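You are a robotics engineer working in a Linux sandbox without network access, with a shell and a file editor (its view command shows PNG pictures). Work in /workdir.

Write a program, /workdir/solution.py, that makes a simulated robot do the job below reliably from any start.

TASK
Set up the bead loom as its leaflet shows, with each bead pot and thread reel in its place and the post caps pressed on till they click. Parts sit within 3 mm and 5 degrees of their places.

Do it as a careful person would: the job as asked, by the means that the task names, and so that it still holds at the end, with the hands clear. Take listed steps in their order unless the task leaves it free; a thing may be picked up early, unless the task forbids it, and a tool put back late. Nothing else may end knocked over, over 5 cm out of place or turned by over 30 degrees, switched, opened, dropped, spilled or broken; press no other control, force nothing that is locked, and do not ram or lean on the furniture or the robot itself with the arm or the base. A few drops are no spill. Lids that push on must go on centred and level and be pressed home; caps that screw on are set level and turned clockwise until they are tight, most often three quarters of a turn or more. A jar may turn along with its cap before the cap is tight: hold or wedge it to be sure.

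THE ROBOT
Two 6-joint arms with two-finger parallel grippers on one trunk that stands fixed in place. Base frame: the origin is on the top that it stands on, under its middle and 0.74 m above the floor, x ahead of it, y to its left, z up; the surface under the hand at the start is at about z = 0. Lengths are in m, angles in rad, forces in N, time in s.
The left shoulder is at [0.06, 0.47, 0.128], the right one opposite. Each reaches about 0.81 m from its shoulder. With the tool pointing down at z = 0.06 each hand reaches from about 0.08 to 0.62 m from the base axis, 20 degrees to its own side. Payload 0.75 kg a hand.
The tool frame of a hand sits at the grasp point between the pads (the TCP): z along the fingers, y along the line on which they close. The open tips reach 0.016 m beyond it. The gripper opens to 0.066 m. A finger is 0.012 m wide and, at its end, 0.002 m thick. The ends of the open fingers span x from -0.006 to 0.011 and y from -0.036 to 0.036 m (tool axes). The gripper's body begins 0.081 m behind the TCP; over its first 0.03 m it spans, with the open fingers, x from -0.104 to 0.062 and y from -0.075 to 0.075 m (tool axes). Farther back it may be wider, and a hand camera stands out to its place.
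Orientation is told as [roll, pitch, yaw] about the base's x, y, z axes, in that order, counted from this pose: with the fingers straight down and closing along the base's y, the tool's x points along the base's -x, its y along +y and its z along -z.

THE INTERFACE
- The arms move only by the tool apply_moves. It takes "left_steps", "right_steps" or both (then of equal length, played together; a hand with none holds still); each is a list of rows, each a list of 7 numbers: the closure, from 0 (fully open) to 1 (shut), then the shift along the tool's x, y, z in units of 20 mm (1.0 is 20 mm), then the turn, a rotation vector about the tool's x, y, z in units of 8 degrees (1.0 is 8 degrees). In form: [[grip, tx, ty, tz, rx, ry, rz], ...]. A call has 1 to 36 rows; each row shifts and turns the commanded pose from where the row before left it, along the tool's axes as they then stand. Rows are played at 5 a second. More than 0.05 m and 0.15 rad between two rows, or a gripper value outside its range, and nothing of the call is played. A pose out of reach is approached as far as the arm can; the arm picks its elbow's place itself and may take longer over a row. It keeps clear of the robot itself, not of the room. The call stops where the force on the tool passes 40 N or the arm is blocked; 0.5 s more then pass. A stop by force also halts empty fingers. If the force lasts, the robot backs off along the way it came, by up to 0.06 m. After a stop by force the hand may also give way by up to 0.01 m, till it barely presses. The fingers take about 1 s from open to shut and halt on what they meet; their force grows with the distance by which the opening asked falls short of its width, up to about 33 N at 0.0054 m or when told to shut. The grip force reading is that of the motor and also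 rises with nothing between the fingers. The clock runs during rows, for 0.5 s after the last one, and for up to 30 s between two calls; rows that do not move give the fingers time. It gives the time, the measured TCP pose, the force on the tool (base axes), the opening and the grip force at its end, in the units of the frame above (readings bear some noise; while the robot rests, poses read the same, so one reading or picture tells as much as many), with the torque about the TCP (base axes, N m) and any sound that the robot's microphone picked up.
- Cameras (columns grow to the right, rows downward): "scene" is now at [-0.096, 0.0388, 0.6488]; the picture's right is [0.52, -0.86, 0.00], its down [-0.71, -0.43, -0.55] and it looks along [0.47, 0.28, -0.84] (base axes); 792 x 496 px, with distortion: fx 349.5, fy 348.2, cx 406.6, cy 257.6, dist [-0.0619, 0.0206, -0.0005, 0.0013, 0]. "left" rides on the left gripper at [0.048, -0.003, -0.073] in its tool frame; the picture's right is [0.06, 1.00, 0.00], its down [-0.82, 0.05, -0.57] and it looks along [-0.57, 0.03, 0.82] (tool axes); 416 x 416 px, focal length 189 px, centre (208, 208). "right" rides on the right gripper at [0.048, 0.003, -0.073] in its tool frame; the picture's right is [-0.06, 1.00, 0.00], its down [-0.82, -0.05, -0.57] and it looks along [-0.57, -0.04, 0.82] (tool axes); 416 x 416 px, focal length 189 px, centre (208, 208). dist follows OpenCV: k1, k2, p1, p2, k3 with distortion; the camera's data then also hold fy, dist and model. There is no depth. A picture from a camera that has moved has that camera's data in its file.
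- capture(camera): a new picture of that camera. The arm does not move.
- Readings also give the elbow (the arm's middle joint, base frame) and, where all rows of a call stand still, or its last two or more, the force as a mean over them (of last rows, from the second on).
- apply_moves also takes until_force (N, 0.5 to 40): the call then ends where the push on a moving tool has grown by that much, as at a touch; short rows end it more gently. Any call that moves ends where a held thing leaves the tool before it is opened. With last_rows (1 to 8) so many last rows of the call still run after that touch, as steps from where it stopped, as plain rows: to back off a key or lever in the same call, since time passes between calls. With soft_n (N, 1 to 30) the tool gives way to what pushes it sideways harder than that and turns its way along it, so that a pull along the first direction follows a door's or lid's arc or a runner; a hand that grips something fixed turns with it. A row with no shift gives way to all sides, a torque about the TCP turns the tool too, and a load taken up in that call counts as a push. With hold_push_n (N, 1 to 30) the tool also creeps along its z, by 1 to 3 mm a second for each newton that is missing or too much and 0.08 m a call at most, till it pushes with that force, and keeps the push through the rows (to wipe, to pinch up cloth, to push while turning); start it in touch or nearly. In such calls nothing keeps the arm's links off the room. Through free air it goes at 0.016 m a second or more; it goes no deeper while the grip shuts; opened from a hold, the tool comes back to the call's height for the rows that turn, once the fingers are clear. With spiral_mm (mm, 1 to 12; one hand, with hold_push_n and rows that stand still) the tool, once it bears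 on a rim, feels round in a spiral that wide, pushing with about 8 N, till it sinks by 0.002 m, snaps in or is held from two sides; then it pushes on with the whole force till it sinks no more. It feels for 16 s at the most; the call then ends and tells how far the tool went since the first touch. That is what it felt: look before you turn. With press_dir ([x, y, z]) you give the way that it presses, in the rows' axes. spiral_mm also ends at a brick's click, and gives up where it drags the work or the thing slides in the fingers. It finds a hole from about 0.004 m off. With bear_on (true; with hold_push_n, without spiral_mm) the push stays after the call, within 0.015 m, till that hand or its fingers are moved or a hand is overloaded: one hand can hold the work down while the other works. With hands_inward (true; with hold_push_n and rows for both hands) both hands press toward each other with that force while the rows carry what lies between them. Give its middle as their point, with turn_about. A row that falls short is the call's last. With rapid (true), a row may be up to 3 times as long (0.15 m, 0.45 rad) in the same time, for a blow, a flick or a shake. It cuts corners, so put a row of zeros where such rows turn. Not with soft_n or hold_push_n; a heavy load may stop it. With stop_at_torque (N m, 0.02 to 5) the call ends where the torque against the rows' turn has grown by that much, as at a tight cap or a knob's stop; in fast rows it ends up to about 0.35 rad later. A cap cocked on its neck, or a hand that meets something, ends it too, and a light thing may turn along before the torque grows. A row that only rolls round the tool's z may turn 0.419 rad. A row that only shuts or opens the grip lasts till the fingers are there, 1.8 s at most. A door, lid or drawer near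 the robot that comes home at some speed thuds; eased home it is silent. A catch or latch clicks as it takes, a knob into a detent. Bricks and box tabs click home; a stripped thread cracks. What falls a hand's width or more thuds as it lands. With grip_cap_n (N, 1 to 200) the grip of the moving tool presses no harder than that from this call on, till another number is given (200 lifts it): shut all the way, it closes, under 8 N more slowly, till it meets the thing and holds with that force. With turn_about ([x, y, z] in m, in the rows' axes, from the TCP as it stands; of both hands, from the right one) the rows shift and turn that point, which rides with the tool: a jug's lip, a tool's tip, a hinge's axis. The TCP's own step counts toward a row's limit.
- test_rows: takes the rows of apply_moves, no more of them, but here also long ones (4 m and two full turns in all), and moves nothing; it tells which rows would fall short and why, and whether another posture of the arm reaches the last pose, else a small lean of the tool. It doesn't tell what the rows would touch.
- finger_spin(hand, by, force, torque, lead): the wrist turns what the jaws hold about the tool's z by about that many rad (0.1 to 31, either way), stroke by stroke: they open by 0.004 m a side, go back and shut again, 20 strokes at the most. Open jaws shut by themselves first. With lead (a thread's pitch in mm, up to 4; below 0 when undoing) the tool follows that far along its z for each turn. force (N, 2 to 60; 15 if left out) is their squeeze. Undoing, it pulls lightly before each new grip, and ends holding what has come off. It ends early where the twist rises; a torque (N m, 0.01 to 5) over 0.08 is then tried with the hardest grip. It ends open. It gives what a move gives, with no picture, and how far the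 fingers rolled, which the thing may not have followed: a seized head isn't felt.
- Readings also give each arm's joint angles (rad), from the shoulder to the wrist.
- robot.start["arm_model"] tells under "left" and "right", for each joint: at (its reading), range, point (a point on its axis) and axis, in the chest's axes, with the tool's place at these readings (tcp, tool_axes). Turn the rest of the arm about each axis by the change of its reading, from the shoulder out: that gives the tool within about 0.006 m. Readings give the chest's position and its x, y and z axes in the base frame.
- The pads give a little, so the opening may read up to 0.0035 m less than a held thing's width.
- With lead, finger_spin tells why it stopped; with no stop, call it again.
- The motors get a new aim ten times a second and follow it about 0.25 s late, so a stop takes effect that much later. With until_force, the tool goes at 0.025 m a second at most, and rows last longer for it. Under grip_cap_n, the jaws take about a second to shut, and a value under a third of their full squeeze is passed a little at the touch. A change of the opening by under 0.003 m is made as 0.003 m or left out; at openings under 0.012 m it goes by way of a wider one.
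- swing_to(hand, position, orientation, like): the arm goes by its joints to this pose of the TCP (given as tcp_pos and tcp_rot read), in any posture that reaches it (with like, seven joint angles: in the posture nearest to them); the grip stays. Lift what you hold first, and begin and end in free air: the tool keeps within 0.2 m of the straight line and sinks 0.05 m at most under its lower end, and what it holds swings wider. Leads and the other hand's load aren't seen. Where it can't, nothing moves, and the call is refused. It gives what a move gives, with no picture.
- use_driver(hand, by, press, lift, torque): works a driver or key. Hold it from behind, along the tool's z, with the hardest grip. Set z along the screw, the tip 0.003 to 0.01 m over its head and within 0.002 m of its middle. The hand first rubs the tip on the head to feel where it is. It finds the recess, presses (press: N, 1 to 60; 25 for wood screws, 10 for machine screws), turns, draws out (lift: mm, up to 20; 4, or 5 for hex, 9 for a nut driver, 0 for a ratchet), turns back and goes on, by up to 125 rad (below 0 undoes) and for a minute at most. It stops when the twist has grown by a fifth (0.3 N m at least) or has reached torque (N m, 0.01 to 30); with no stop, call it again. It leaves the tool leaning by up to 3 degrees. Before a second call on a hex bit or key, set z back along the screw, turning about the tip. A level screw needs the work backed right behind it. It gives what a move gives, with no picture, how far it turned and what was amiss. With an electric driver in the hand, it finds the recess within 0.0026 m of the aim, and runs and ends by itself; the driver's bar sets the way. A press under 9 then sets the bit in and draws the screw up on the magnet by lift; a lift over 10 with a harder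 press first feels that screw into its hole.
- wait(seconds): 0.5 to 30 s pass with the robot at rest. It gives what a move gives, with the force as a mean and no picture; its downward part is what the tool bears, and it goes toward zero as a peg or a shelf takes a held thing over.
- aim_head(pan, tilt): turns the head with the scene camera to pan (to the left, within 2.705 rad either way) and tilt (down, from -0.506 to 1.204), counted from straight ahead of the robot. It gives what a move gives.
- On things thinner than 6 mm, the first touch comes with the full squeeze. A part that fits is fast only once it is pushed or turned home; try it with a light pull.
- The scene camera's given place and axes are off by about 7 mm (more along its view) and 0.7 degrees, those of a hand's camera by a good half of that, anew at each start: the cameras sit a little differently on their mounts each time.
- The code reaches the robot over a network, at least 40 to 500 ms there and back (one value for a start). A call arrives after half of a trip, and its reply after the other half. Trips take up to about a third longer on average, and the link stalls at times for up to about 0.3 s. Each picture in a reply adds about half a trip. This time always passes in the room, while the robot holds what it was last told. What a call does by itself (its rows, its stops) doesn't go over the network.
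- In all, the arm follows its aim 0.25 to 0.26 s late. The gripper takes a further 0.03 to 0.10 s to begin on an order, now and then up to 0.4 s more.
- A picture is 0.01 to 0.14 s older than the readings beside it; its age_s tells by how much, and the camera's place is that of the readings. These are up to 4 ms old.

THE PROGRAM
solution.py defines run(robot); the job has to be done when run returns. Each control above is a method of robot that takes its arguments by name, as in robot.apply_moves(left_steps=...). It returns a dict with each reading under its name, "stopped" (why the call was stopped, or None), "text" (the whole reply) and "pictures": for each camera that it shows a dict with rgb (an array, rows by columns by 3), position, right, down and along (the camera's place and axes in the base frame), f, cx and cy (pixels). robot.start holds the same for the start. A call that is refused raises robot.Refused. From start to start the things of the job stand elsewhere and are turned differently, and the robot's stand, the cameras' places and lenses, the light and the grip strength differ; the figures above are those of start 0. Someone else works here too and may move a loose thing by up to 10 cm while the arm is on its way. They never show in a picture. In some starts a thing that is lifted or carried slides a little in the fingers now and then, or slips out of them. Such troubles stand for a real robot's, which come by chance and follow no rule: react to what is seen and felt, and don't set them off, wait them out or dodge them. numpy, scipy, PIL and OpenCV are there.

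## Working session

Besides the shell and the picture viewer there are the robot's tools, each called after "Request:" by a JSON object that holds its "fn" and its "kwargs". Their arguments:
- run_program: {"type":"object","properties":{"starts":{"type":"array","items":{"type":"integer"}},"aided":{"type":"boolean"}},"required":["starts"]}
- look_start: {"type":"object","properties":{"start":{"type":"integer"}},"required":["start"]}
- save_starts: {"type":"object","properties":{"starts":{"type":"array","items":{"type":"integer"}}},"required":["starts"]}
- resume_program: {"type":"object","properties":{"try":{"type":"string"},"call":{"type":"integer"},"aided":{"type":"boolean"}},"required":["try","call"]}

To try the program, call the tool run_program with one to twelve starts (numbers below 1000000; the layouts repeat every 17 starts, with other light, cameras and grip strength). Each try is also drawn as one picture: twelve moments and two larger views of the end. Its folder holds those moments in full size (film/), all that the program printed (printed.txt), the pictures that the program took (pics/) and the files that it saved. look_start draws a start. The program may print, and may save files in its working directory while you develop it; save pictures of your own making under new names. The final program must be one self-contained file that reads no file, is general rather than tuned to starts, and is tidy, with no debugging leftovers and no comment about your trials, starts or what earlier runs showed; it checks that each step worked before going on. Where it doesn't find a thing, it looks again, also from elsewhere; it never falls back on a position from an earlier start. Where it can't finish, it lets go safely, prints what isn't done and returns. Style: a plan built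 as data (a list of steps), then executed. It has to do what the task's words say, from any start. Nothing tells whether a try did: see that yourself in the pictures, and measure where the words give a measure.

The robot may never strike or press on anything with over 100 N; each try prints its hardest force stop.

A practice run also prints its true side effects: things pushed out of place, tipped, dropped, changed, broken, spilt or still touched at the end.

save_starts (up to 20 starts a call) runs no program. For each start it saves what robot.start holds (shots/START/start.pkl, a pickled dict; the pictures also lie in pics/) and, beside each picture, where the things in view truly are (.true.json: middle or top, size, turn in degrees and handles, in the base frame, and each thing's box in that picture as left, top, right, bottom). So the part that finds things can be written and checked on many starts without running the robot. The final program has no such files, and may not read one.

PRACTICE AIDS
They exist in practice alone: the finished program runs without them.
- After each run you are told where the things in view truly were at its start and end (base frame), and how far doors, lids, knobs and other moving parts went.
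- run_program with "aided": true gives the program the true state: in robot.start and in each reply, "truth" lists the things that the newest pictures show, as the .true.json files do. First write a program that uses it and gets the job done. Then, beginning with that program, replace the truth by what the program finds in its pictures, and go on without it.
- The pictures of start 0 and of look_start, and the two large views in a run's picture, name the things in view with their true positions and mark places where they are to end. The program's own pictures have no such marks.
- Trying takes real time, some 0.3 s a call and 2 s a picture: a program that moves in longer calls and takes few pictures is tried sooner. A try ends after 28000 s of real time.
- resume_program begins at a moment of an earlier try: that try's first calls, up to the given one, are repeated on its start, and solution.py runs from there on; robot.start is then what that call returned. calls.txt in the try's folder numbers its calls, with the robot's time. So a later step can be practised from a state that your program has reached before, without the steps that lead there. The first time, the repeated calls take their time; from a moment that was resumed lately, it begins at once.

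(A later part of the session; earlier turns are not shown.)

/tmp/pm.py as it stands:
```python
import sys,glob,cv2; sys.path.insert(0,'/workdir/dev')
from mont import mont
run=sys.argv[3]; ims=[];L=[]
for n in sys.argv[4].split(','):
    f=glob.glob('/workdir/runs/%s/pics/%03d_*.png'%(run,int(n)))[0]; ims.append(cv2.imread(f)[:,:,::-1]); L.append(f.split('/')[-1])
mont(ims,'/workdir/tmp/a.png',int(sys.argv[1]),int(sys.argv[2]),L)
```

View /workdir/runs/047_start189/film.png

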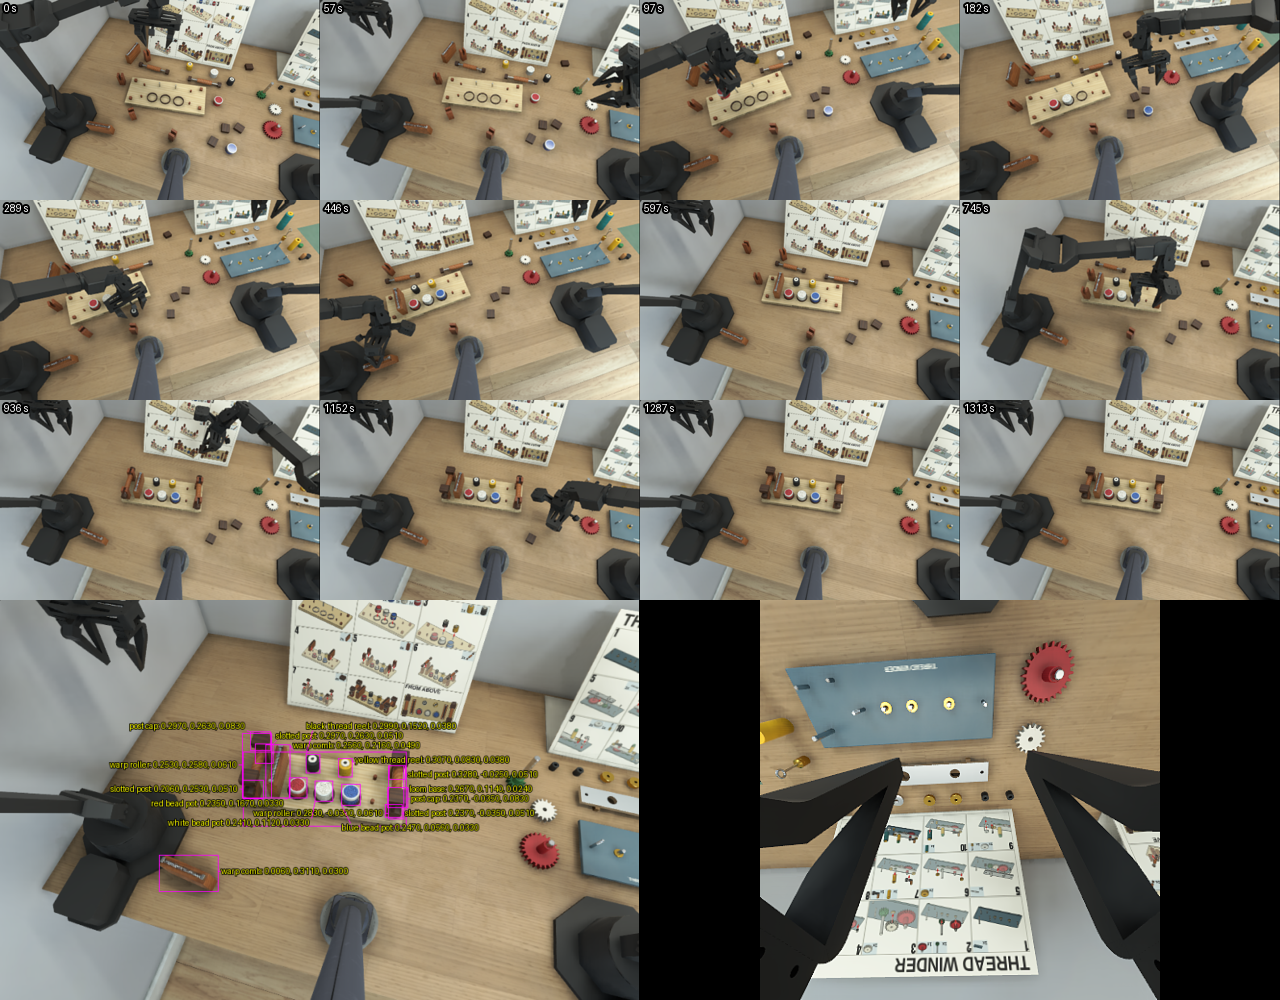

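View /workdir/tmp/b.png

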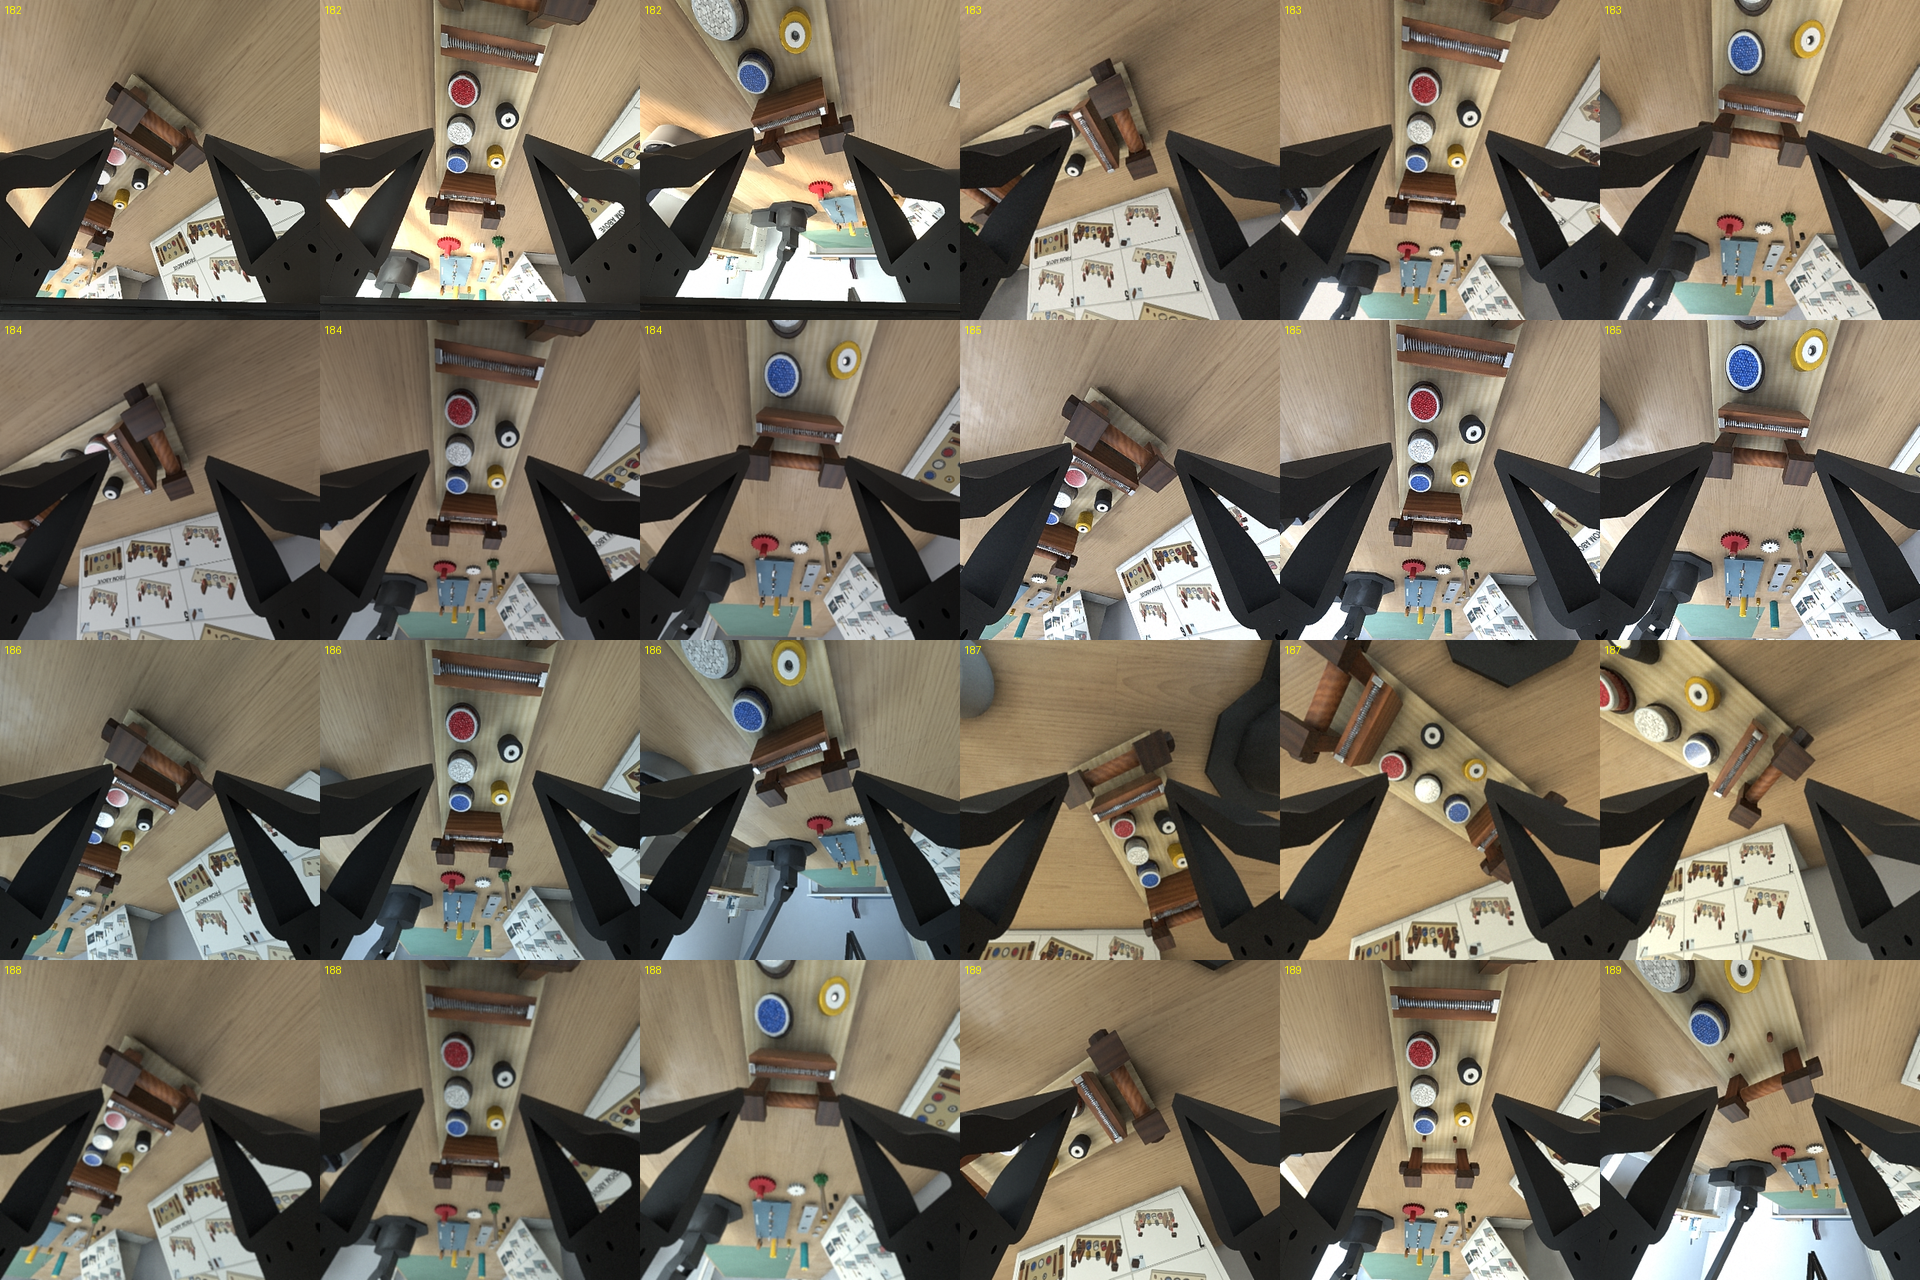

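```bash
cd /workdir; python3 /tmp/pm.py 4 416 047_start189 254,257,270,273,285,288,300,303,315,318; sed -n 228,262p runs/047_start189/calls.txt | tr '\n' ';'; echo; sed -n 1,192p src/f_room.py
```

```text
228 455.2 s apply_moves;229 460.6 s apply_moves;230 462.3 s aim_head;231 462.7 s capture;232 471.6 s apply_moves;233 472.1 s capture;234 473.7 s apply_moves;235 475.6 s apply_moves;236 476.0 s capture;237 478.4 s apply_moves;238 481.1 s apply_moves;239 483.1 s apply_moves;240 484.6 s apply_moves;241 486.5 s apply_moves;242 488.0 s apply_moves;243 490.7 s apply_moves;244 496.2 s apply_moves;245 496.7 s capture;246 505.5 s apply_moves;247 505.9 s capture;248 507.5 s apply_moves;249 509.4 s apply_moves;250 509.8 s capture;251 512.2 s apply_moves;252 514.9 s apply_moves;253 516.8 s apply_moves;254 518.3 s apply_moves;255 520.5 s apply_moves;256 522.5 s apply_moves;257 525.4 s apply_moves;258 531.0 s apply_moves;259 531.5 s capture;260 540.0 s apply_moves;261 540.4 s capture;262 542.0 s apply_moves;


# ---------------------------------------------------------------- what stands in the way

CARRY_HEIGHT = 0.125
TOUCH_COST = 30.0       # of a hold in which the hand would touch something


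@functools.lru_cache(maxsize=None)
def hand_points(opening_mm):
    """Points on the gripper and in its wake, in the tool frame, and the extra room that each should be given."""
    points = []
    for side, finger in zip(BOTH, fingers(opening_mm * MM)):
        corners = finger.corners.reshape(2, 4, 3)
        rim = np.concatenate([corners, (corners + np.roll(corners, 1, 1)) / 2], 1)
        points += [rim[0] * share + rim[1] * (1 - share) for share in np.linspace(0, 1, 8)]
        points.append(np.array([(x, side * (opening_mm / 2 + y), -55) for x in (-25, 0, 29) for y in (6, 22, 40)]) * MM)
    count = sum(map(len, points))
    points.append(np.array([(x, y, -81) for x in np.linspace(-104, 62, 11) for y in np.linspace(-75, 75, 11)]) * MM)
    points.append(np.array([(x, y, z) for x, z in ((35, -70), (66, -64), (75, -85)) for y in (-22, 0, 22)]) * MM)
    rim = [(x, y) for x in (-104, -20, 62) for y in range(-75, 76, 150 if x == -20 else 25)]
    points.append(np.array([(x, y, z) for x, y in rim for z in range(-100, -181, -20)]) * MM)
    points = np.vstack(points)
    return points, np.where(np.arange(len(points)) < count, 0, 0.005)


def headroom(tool, opening):
    """How far the hand could sink before it came too near the table."""
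    points, extra = hand_points(round(min(opening, WIDEST) / MM))
    return (points @ tool[2, :3] - 1.5 * extra).min() + tool[2, 3] - 0.0015


@dataclass
class Block:
    """An obstacle: a box, or an upright cylinder where it is round."""
    pose: np.ndarray
    half: tuple
    round: bool = False

    @staticmethod
    def around(body):
        if body.kind is LEAFLET:
            slope = np.arctan2(*LEAFLET.half[[0, 2]])
            half = (0.02, LEAFLET.half[1], length(LEAFLET.half[[0, 2]]))
            return [Block(body.pose @ frame(about_y(slope)) @ upright(0.02, 0), half)]
        if body.kind.shape in ("loom", "comb", "roller"):
            return [Block(body.pose @ frame(None, solid.middle), np.ptp(solid.corners, axis=0) / 2, bool(solid.hollows))
                    for solid in body.solids]
        return [Block(body.pose, body.kind.half, body.kind.round)]


class Obstacles:
    def __init__(self, blocks):
        self.poses = np.array([block.pose for block in blocks])
        self.halves = np.array([block.half for block in blocks])
        self.round = np.array([block.round for block in blocks])

    def gaps(self, points, extra=0.0):
        """For each obstacle nearby, its distance from the nearest of the points; below zero where they are inside."""
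        middle = points.mean(0)
        near = (np.linalg.norm(self.poses[:, :3, 3] - middle, axis=1) - np.linalg.norm(self.halves, axis=1)
                < np.linalg.norm(points - middle, axis=1).max() + 0.05)
        poses, halves, circular = self.poses[near], self.halves[near, :, None], self.round[near]
        local = np.swapaxes(poses[:, :3, :3], 1, 2) @ (points.T - poses[:, :3, 3:])
        beyond = np.abs(local) - halves
        beyond[circular, 0] = np.hypot(local[circular, 0], local[circular, 1]) - halves[circular, 0]
        beyond[circular, 1] = -1
        distance = np.linalg.norm(np.maximum(beyond, 0), axis=1) + np.minimum(beyond.max(1), 0)
        return np.r_[(distance - extra).min(1), 0.05]

    def widest_opening(self, tool, width):
        """How far the fingers can open round a part and stay as clear of other things as of the part."""
        def room(opening):
            points, extra = hand_points(round(opening / MM))
            return min(self.gaps(carry(tool, points[extra == 0])).min(), (opening - width) / 2)
        return max(np.arange(WIDEST, width + 0.007, -0.003), key=room, default=WIDEST)

    def crowding(self, tool, opening, floor=0.0):
        """A cost that grows as the hand comes close to things, and steeply where it would touch them."""
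        if headroom(tool, opening) < floor:
            return np.inf
        points, extra = hand_points(round(min(opening, WIDEST) / MM))
        gaps = self.gaps(carry(tool, points), extra)
        touching = gaps[gaps < 0.001] - 0.001
        return float(2 * (np.maximum(1 - gaps / 0.014, 0) ** 2).sum() + (TOUCH_COST - 3000 * touching).sum())


def fixed_blocks(arms):
    """The walls, the head's pole and the arms' stands."""
    back, side = WORK_AREA[1, 0], arms[0].wall
    blocks = [Block(upright(back + 0.1, 0, 0.3), (0.1, 1, 0.3)), Block(upright(0.3, side + 0.1, 0.3), (1, 0.1, 0.3)),
              Block(upright(0, 0, 0.01), (0.05, 0.05, 0.01), True),
              Block(frame(about_y(-0.2)), (0.027, 0.027, 0.5), True)]
    for arm in arms:
        x, y, _ = arm.chain.shoulder
        blocks += [Block(upright(x, y, 0.043), (0.117, 0.117, 0.043), True),
                   Block(upright(x, y, 0.09), (0.075, 0.075, 0.09), True)]
    return blocks


def find_wall(finder):
    """The y at which the table's colour ends to the left, or None where the view doesn't show it."""
    view, lines = finder.view, np.arange(0.5, 0.8, 0.004)
    pixels = view.project(np.array([[(x, y, 0) for x in np.arange(0.18, 0.66, 0.01)] for y in lines]))
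    warmth = cv2.remap(finder.tones[..., 1] + finder.tones[..., 2], np.float32(pixels), None, cv2.INTER_LINEAR)
    shown = view.shows(pixels)
    both = shown[4:] & shown[:-4]
    drops = [np.median(row[marks]) if marks.sum() > 8 else 0 for row, marks in zip(warmth[:-4] - warmth[4:], both)]
    return np.average(lines[2:-2], weights=np.greater(drops, 0.6 * max(drops))) if max(drops) > 0.08 else None


def mask_robot(view, arms):
    """Hides the robot's own links in a view from the head."""
    eye = view.pose[:3, 3]
    links = [((0, 0, 0), (0, 0, 0), 0.052), ((0, 0, 0), (-0.09, 0, 0.45), 0.028)]
    for arm in arms:
        shoulder, elbow, wrist, tool = arm.chain.joints(arm.chain.angles(arm.reading))
        foot, palm = shoulder * [1, 1, 0], tool[:3, 3] - 0.1 * tool[:3, 2]
        links += [(foot, foot, 0.105), (foot, shoulder, 0.07), (shoulder, elbow, 0.045), (elbow, wrist, 0.05),
                  (wrist, palm, 0.05), (palm, palm, 0.11), (palm, tool[:3, 3], 0.05)]
    for start, end, radius in links:
        for middle in np.linspace(start, end, 12):
            if (middle - eye) @ view.pose[:3, 2] > radius + 0.05:
                rim = np.c_[disc(2 * radius, sides=16), np.zeros(16)]
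                rim = np.vstack([rim, rim[:, [0, 2, 1]], rim[:, [2, 0, 1]]]) if middle[2] > 0 else rim
                cv2.fillConvexPoly(view.hidden, cv2.convexHull(np.int32(view.project(middle + rim))), 1)


def cut_off(columns, view, covered, outside=0):
    """Columns (rows of x, y and height) cut off where they leave the covered part of a view."""
    pixels = view.project(columns[:, None] * [1, 1, 0] + np.outer(np.arange(0, 0.11, 0.005), UP))
    column, row = np.moveaxis(np.clip(np.rint(pixels), -1, view.size).astype(int) + 1, -1, 0)
    heights = np.cumprod(np.pad(covered, 1, constant_values=outside)[row, column], 1).sum(1) * 0.005
    return np.c_[columns[:, :2], np.minimum(columns[:, 2], heights)]


class Clutter:
    """Whatever stands on the table besides the known things, as thin columns."""

    def __init__(self, columns=np.zeros((0, 3))):
        self.columns, tallest = columns[columns[:, 2] > 0.012], {}
        for x, y, height in self.columns:
            cell = round(x / 0.015), round(y / 0.015)
            tallest[cell] = max(tallest.get(cell, 0), height)
        self.blocks = [Block(upright(x * 0.015, y * 0.015, height / 2), (0.006, 0.006, height / 2))
                       for (x, y), height in tallest.items()]

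    @staticmethod
    def seen_by(finder, known, wall):
        view, (low, high) = finder.view, WORK_AREA
        explained = view.hidden.copy()
        for solid, body in ((solid, body) for body in known for solid in body.solids):
            cv2.fillConvexPoly(explained, cv2.convexHull(np.int32(view.project(carry(body.pose, solid.corners)))), 1)
        unexplained = cv2.dilate(explained, square(11)) == 0
        strange = np.uint8(unexplained & (finder.paint_map("table") < 0.25))
        strange = cv2.morphologyEx(strange, cv2.MORPH_OPEN, square(2))
        columns = np.mgrid[0:high[0] - 0.05:0.005, low[1]:wall - 0.04:0.005, 1:2].reshape(3, -1).T
        footed = Clutter(cut_off(columns, view, cv2.dilate(strange, square(3)))).columns + UP
        return Clutter(cut_off(footed, view, cv2.dilate(strange | unexplained & finder.edge_map(), square(3))))

    def pared_by(self, finder):
        """One view makes things too tall: this is what is left where another doesn't show the table through them."""
        covered = np.uint8((finder.paint_map("table") < 0.5) | finder.edge_map())
        return Clutter(cut_off(self.columns, finder.view, cv2.dilate(covered, square(11)), outside=1))

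    def distances(self, spot):
        return np.linalg.norm(self.columns[:, :2] - spot[:2], axis=1)


# ---------------------------------------------------------------- choosing grips

GRIP_POINT = np.array([0.0025, 0, 0.009])       # where the fingers bear on what they hold, in the tool frame
FINGERTIP = np.array([0.0028, 0, 0.0157])
# For each upright shape, the best first: the axis that the fingers close along, the width there, and the spot
# where they bear, as offsets from its middle across that axis and upward; all in mm.
GRIPS = {
    "pot": [("y", 36, 0, 4), ("y", 36, 0, 7)],
    "reel": [("y", 29, 0, 2)],
    "comb": [("x", 21.5, across, 7) for across in (0, -36, 36)],
    "post": [(*side, across, 5) for across in (0, -7, 7) for side in (("y", 21.5), ("x", 25.6))],
    "roller": [("x", 20, 0, -1.6), ("x", 20, 0, 3), ("x", 6.8, -46, 1), ("x", 6.8, 46, 1)],
    "cap": [("y", 29.5, 0, 2.5), ("x", 33.5, 0, 2.5)],
    "peg": [("y", 11, 0, 3.5), ("x", 11, 0, 3.5)],
}
CLOSING = {"y": np.eye(3), "x": about_z(np.pi / 2)}
AXES = np.vstack([np.eye(3), -np.eye(3)])
LEANS = np.radians([0, 12, -12, 24, -24, 36, -36, 48, -48])
TURNING_LEANS = np.radians([0, 24, -24, 42, -42, 48, -48])
ROLLS = (0.0, 0.22, -0.22, 0.44, -0.44, 0.66, -0.66)


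@dataclass
```

View /workdir/tmp/a.png

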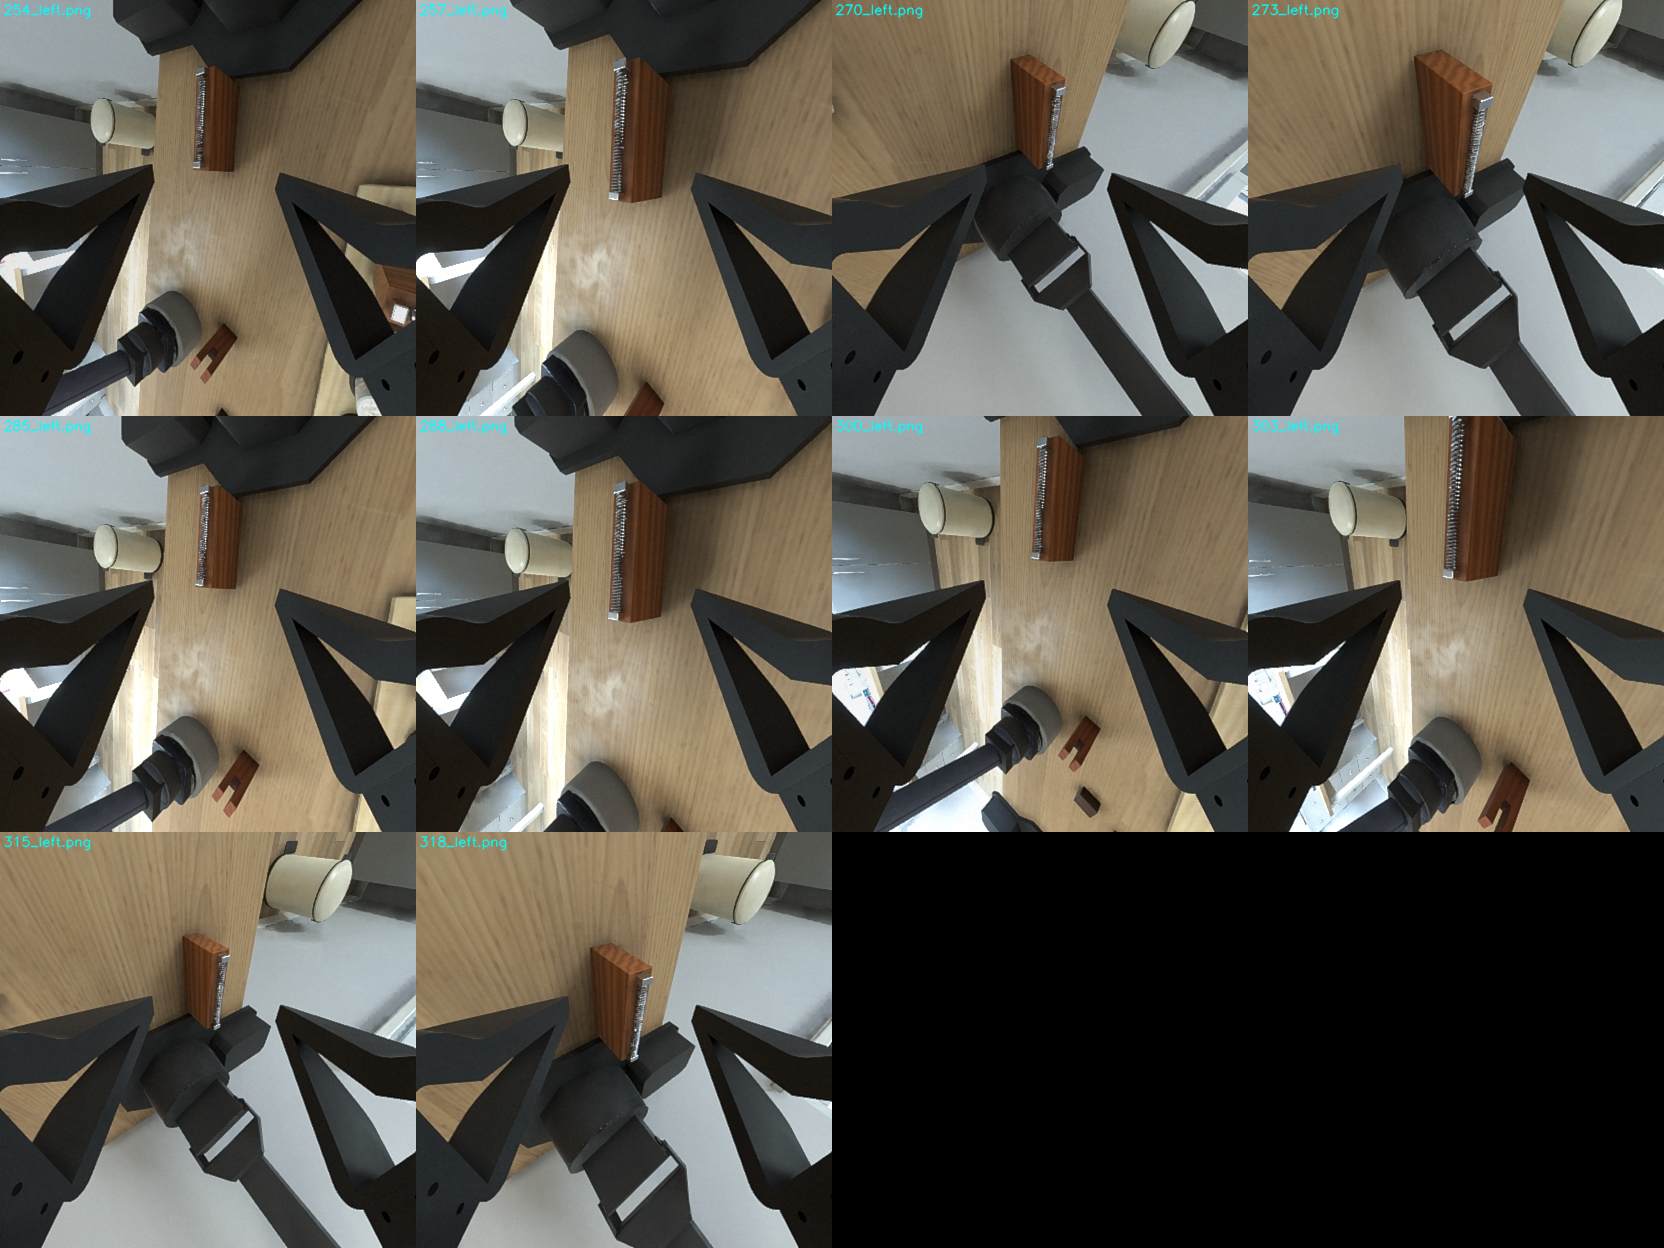

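```bash
cd /workdir; sed -n 322,351p src/f_room.py; cat /tmp/q7.py; cat runs/047_start189/pics/273_left.json | head -c 900; cat dev/x_resume.py
```

```text
def backed(tool, height=CARRY_HEIGHT + 0.016):
    """The tool's pose drawn back along the fingers till it is at the height."""
    return shifted(tool, tool[:3, 2] * max(height - tool[2, 3], 0) / tool[2, 2])


def best_hold(arm, grip, poses, obstacles, rolls=ROLLS[:1], failed=()):
    """The cheapest way for the arm to have the grip on a part at one of the poses; it shuns failed tool poses."""
    holds = []
    for roll in rolls:
        local = grip.tool(roll)
        for pose in poses:
            tool = pose @ local
            margin = arm.margin(tool) if tool[2, 2] < -0.4 else 0
            if margin > 0:
                raised = shifted(tool, lift_of(Body(grip.kind, pose)))
                margin = min(margin, arm.margin(raised), arm.margin(backed(tool)))
                cost = (1.2 * max(1 - margin / 0.25, 0) ** 2 + np.abs(arm.chain.angles(tool)) @ [0, 0, 0, 0.6, 0, 0.08]
                        + 2 * np.arccos(min(-tool[2, 2], 1)) ** 2 + (2 + 10 * abs(roll)) * (roll != 0) + grip.cost)
                if margin > 0:
                    holds.append(Hold(cost, arm, grip, pose, roll))
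    best = Hold(np.inf)
    for hold in sorted(holds, key=cost_of):
        if hold.cost < best.cost:
            tool, floor = hold.tool, min(hold.part[2, 3] - Body(grip.kind, hold.part).rise, 0) + grip.floor
            crowding = obstacles.crowding(tool, grip.span(hold.roll) + 0.012, floor)
            failures = sum(length(difference(tool, other) * [15, 15, 15, 1, 1, 1]) < 0.4 for other in failed)
            hold.cost += crowding * (1 + failures) + 2 * failures
            best = cheapest([best, hold])
    return best
import sys,glob; sys.path.insert(0,'/workdir/dev')
exec(open('/workdir/dev/load.py').read())
def job_at(run,cp):
    class R: pass
    d=pickle.load(open('/workdir/runs/%s/cp/%04d.pkl'%(run,cp),'rb')); R.start=d['start']; R.Refused=Exception
    return restore(R,'/workdir/runs/%s/cp/%04d.pkl'%(run,cp))
def why(job,part,n=12):
    b=job.bench; P=job.planner
    groups={'fixed':fixed_blocks(b.arms),'clutter':b.clutter.blocks,'things':[k for t in b.things(part) for k in Block.around(t)]}
    for label,ob in (('all',b.obstacles(part)),('no clutter',Obstacles(groups['fixed']+groups['things']))):
        hs=sorted((h for h in P.holds(part.kind,part.pose,ob,True) if h.arm),key=cost_of); print(label)
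        for h in hs[:n]:
            out=[]
            for g,bl in groups.items():
                pts,extra=hand_points(round(min(h.grip.span(h.roll)+0.012,WIDEST)/MM)); W=carry(h.tool,pts)
                gaps=[(Obstacles([k]).gaps(W,extra).min(),k) for k in bl]; gp,k=min(gaps,key=lambda x:x[0])
                out.append('%s %.1f@%s h%.0f'%(g,gp*1000,mm(k.pose[:3,3]),2000*k.half[2]))
            print('  %.1f %s w%.0f lean %.0f yaw %.0f'%(h.cost,h.arm.side,h.grip.width*1000,np.degrees(h.grip.lean),np.degrees(yaw_of(h.tool))),' '.join(out))
if __name__=='__main__':
    job=job_at('036_start135',740); b=job.bench; print([(p.kind.name,mm(p.at),np.degrees(yaw_of(p.pose)).round()) for p in b.loose]); why(job,b.loose[0],6)
    print([(mm(k.pose[:3,3]*[1,1,2])) for k in b.clutter.blocks if length(k.pose[:2,3]-b.loose[0].at[:2])<0.11])
{"position": [0.1123, 0.2164, 0.1315], "right": [-0.7886, -0.0555, 0.6125], "down": [0.484, 0.5585, 0.6737], "along": [-0.3795, 0.8277, -0.4136], "f": 189.1, "cx": 208.0, "cy": 208.0, "age_s": 0.128}def run(robot):
    robot=Logged(robot); t=robot.start['clock']
    job=restore(robot,'/workdir/runs/030_start111/cp/%s.pkl'%('0494' if t<900 else '0577'))
    if t>900: job.bench.suspects=[PLAN[11]]
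    job.plan=PLAN[:15]
    job.work(); job.stand_down()
    print([str(s) for s in job.plan if not job.is_done(s)]); log_end()
```

```bash
cd /workdir; cat src/e_arm.py | sed -n 95,300p; sed -n 195,232p runs/047_start189/calls.txt | tr '\n' ';'; ls runs/047_start189
```

```text
    def fade(self, name, kept):
        """Keeps only a share of what is known of some unknowns."""
        slot = self.slots[name]
        self.spread[slot] *= kept
        self.spread[:, slot] *= kept
        self.spread[slot, slot] += np.diag(self.first[slot]) * (1 - kept ** 2)
        if name != "loom":
            self.state[slot] *= kept

    def loosen(self, name, spreads):
        """Allows for a change in some unknowns."""
        self.spread[self.slots[name], self.slots[name]] += np.diag(np.square(spreads))

    def learn(self, view, bodies, others, predict):
        """Takes a view in, and tells how much of the bodies' outline it bears out.

        `predict` gives the camera's pose and that of the first body, which carries the rest."""
        state, (camera, pose) = self.state, predict()
        slopes = []
        for step in np.eye(len(state)) * 1e-5:
            self.state = state + step
            slopes.append(np.r_[difference(predict()[0], camera), difference(predict()[1], pose)] / 1e-5)
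        slope = np.array(slopes).T
        prior = slope @ self.spread @ slope.T + np.eye(12) * 1e-10
        riders = [inverse(bodies[0].pose) @ body.pose for body in bodies]

        def model(values):
            return nudged(camera, values[:6]), [nudged(pose, values[6:]) @ rider for rider in riders]
        fit = locate(view, bodies, others, model, prior, trust=0.15)
        gain = self.spread @ slope.T @ np.linalg.inv(prior)
        spread = self.spread - gain @ (prior - fit.spread) @ gain.T
        self.belief = state + gain @ fit.values, (spread + spread.T) / 2
        return fit.support @ fit.seen / max(fit.seen.sum(), 100)


class Arm:
    """Moves one arm and looks through its camera, in true poses as far as the calibration knows them."""

    def __init__(self, robot, side, calibration):
        self.robot, self.side, self.calibration = robot, side, calibration
        self.chain, self.reply = Chain(robot.start, side), robot.start
        self.aim = self.wish = self.reading     # the pose as it is commanded, and as it is meant to be read
        self.aim_known = False
        self.heading, self.closure = np.zeros(6), 0.0
        self.told_mount = inverse(self.reading) @ View(robot.start["pictures"][side]).told_pose
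        self.bias, self.sounds = np.zeros(6), []
        self.wall_seen, self.wall_felt = NEAREST_WALL, np.inf

    @property
    def reading(self):
        rotation = Rotation.from_euler("xyz", self.reply[self.side + "_tcp_rot"]).as_matrix()
        return frame(rotation @ TOOL_DOWN, self.reply[self.side + "_tcp_pos"])

    @property
    def width(self):
        return self.reply[self.side + "_width"]

    @property
    def pose(self):
        return self.true_of(self.reading)

    @property
    def target(self):
        return self.true_of(self.wish)

    @property
    def wall(self):
        return max(min(self.wall_seen, self.wall_felt), NEAREST_WALL)

    @property
    def mount(self):
        return nudged(self.told_mount, self.calibration[self.side, "mount"])

    def true_of(self, reading):
        pose = self.chain.pose(self.chain.angles(reading) + self.calibration[self.side, "offsets"])
        return nudged(pose, self.calibration[self.side, "flex"])

    def reading_for(self, pose):
        angles = self.chain.angles(nudged(pose, -self.calibration[self.side, "flex"]))
        return self.chain.pose(angles - self.calibration[self.side, "offsets"])

    def margin(self, pose):
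        """How far the joints stay from their limits at the pose; below zero where it is out of reach."""
        angles, limits = self.chain.angles(pose), self.chain.limits
        read = angles - self.calibration[self.side, "offsets"]
        to_wall = self.wall - self.chain.leftmost(angles)
        return min((read - limits[:, 0]).min(), (limits[:, 1] - read).min(), 6 * to_wall)

    def _take(self, reply):
        self.reply = reply
        self.sounds += [str(reply["heard"])] if reply.get("heard") else []
        if reply["stopped"] and any(f"{self.side} upper arm leant" in name for name in reply):
            self.wall_felt = min(self.wall_felt, self.chain.leftmost(self.chain.angles(self.pose)) - 0.012)
        short = any("out of reach" in name for name in reply)
        if short or reply["stopped"]:
            self._lose_aim()
        return "out of reach" if short else reply["stopped"]

    def _lose_aim(self):
        self.aim, self.wish, self.aim_known = self.reading, self.reading, False

    def _play(self, aims, may_stop=False, **options):
        rows = []
        for aim in aims:
            start, step = self.aim, difference(aim, self.aim)
            count = int(np.ceil(max(length(step[:3]) / 0.048, length(step[3:]) / 0.145, 1e-6)))
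            for number in range(count):
                after = nudged(start, step * (number + 1) / count)
                row, self.aim = inverse(self.aim) @ after, after
                numbers = (self.closure, *row[:3, 3] / ROW_SHIFT, *turn_vector(row[:3, :3]) / ROW_TURN)
                rows.append([float(number) for number in numbers])
            self.calibration.fade((self.side, "flex"), np.exp(-length(step[:3]) / 0.4 - length(step[3:]) / 2.8))
        for first in range(0, len(rows), ROWS_A_CALL):
            steps = {self.side + "_steps": rows[first:first + ROWS_A_CALL]}
            trouble = self._take(self.robot.apply_moves(**steps, **options))
            if trouble and not may_stop:
                raise Setback(f"the {self.side} arm stopped: {trouble}")
            if trouble:
                return

    def _aim_for(self, wish):
        """The command that makes up for the shoulder's and the elbow's sag, which is greater when they lift."""
        angles = self.chain.angles(wish)
        self.heading, self.wish = np.clip(self.heading + (angles - self.chain.angles(self.wish)) / 0.003, -1, 1), wish
        lever, lifting = np.sin(angles[1]), (1 - self.heading) / 2
        shoulder, elbow = 0.002 + 0.007 * lever + (0.025 + 0.009 * lever) * lifting[1], 0.016 * lifting[2] - 0.003
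        return self.chain.pose(angles - [0, shoulder, elbow, 0, 0, 0])

    def follow(self, *legs, **options):
        """Goes straight from pose to pose; a leg is a pose and the length of its rows."""
        aims = []
        for pose, pace in legs:
            start, step = self.wish, difference(self.reading_for(pose), self.wish)
            count = int(np.ceil(max(length(step[:3]) / pace, length(step[3:]) / 0.14, 1e-6)))
            aims += [self._aim_for(nudged(start, step * (number + 1) / count)) for number in range(count)]
        self._play(aims, **options)

    def creep(self, *stages):
        """Goes slowly through the poses; after each, it aims off by as much as the joints have lagged."""
        for pose in stages:
            self.follow((nudged(pose, self.bias), 0.0035))
            log("  creep", mm(difference(self.pose, pose)), "bias", mm(self.bias))  #D
            if self.pose[2, 3] > pose[2, 3] + 0.007:
                raise Setback(f"the {self.side} hand has come down on something")
            self.bias = self.bias + 0.8 * np.clip(difference(pose, self.pose), -BIAS_STEP, BIAS_STEP)

    def press(self, newtons, way, rows=6, **options):
        """Pushes along `way` with a held force."""
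        self._play([self.aim] * rows, may_stop=True, hold_push_n=newtons,
                   press_dir=[float(value) for value in self.pose[:3, :3].T @ way], **options)
        self._lose_aim()

    def touch(self, way, newtons):
        """Goes along `way` till the push has grown by so much, and gives way again."""
        shares = np.linspace(0, 1, 1 + int(np.ceil(length(way) / 0.002)))[1:]
        self._play([shifted(self.aim, way * share) for share in shares], may_stop=True, until_force=newtons)
        self._lose_aim()

    def swing(self, reading):
        """Gives the arm an absolute command, which it goes to by its joints."""
        angles = Rotation.from_matrix(reading[:3, :3] @ TOOL_DOWN).as_euler("xyz")
        with contextlib.suppress(self.robot.Refused):
            reply = self.robot.swing_to(hand=self.side, position=reading[:3, 3].tolist(), orientation=angles.tolist(),
                                        like=list(self.reply[self.side + "_joint angles"]))
            self.aim, self.wish, self.aim_known = reading, reading, True
            self._take(reply)

    def anchor(self):
        """In free air, makes the command known again."""
        self.bias = np.zeros(6)
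        if not self.aim_known:
            self._lose_aim()
            self.swing(self.reading)

    def set_opening(self, opening):
        """The opening that the next rows ask for."""
        self.closure = float(np.clip(1 - opening / WIDEST, 0, 1))

    def grip(self, opening):
        self.set_opening(opening)
        self._play([self.aim] * 2, may_stop=True)

    def look(self, picture=None):
        """A view from the hand, with the fingers masked, and a function that tells the tool's pose in it."""
        view = View(picture or self.robot.capture(camera=self.side)["pictures"][self.side])
        reading = view.told_pose @ inverse(self.told_mount)
        view.pose = self.mount
        for side, finger in zip(BOTH, fingers(self.width)):
            root = (np.array([[29, 5.5, -48], [29, 65, -48], [29, 5.5, -64], [-26, 7, -54], [-26, 7, -72]]) * MM
                    + [0, self.width / 2, 0]) * [1, side, 1]
            mask = np.zeros_like(view.hidden)
            for corners in (np.vstack([finger.corners, root[3:]]), root):
                cv2.fillConvexPoly(mask, cv2.convexHull(np.int32(view.project(corners))), 1)
            view.hidden |= np.maximum.accumulate(mask[:, ::side], 1)[:, ::side]
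        view.hidden = cv2.dilate(view.hidden, np.ones((5, 5), np.uint8))
        view.pose = self.true_of(reading) @ self.mount
        return view, lambda: self.true_of(reading)

    def learn_mount(self, picture):
        """Finds where the camera sits on the hand from the fingers' outline."""
        view, place = View(picture), upright(0, 0, 1)
        view.hidden[235:] = 1
        hand = Body(Kind("fingers", (0, 0, 0), fingers(self.width)), place)
        before = self.calibration.belief
        if self.calibration.learn(view, [hand], [], lambda: (place @ self.mount, place)) < 0.4:
            self.calibration.belief = before
195 393.2 s capture;196 397.6 s apply_moves;197 398.0 s capture;198 399.9 s apply_moves;199 401.7 s apply_moves;200 402.1 s capture;201 404.2 s apply_moves;202 406.7 s apply_moves;203 408.4 s apply_moves;204 409.7 s apply_moves;205 411.4 s apply_moves;206 413.9 s apply_moves;207 418.2 s apply_moves;208 418.6 s capture;209 421.2 s apply_moves;210 423.1 s apply_moves;211 424.9 s apply_moves;212 426.4 s apply_moves;213 427.9 s apply_moves;214 429.9 s apply_moves;215 431.9 s apply_moves;216 433.2 s swing_to;217 436.3 s apply_moves;218 436.6 s capture;219 438.3 s apply_moves;220 440.3 s apply_moves;221 440.7 s capture;222 443.1 s apply_moves;223 445.9 s apply_moves;224 447.6 s apply_moves;225 449.1 s apply_moves;226 450.9 s apply_moves;227 452.3 s apply_moves;228 455.2 s apply_moves;229 460.6 s apply_moves;230 462.3 s aim_head;231 462.7 s capture;232 471.6 s apply_moves;calls.txt
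film
film.png
pics
printed.txt
solution.py
```

Request:
{"fn": "save_starts", "kwargs": {"starts": [189]}}

```text
shots/189: start.pkl, pics/000_scene.true.json, pics/000_right.true.json, pics/000_left.true.json
```

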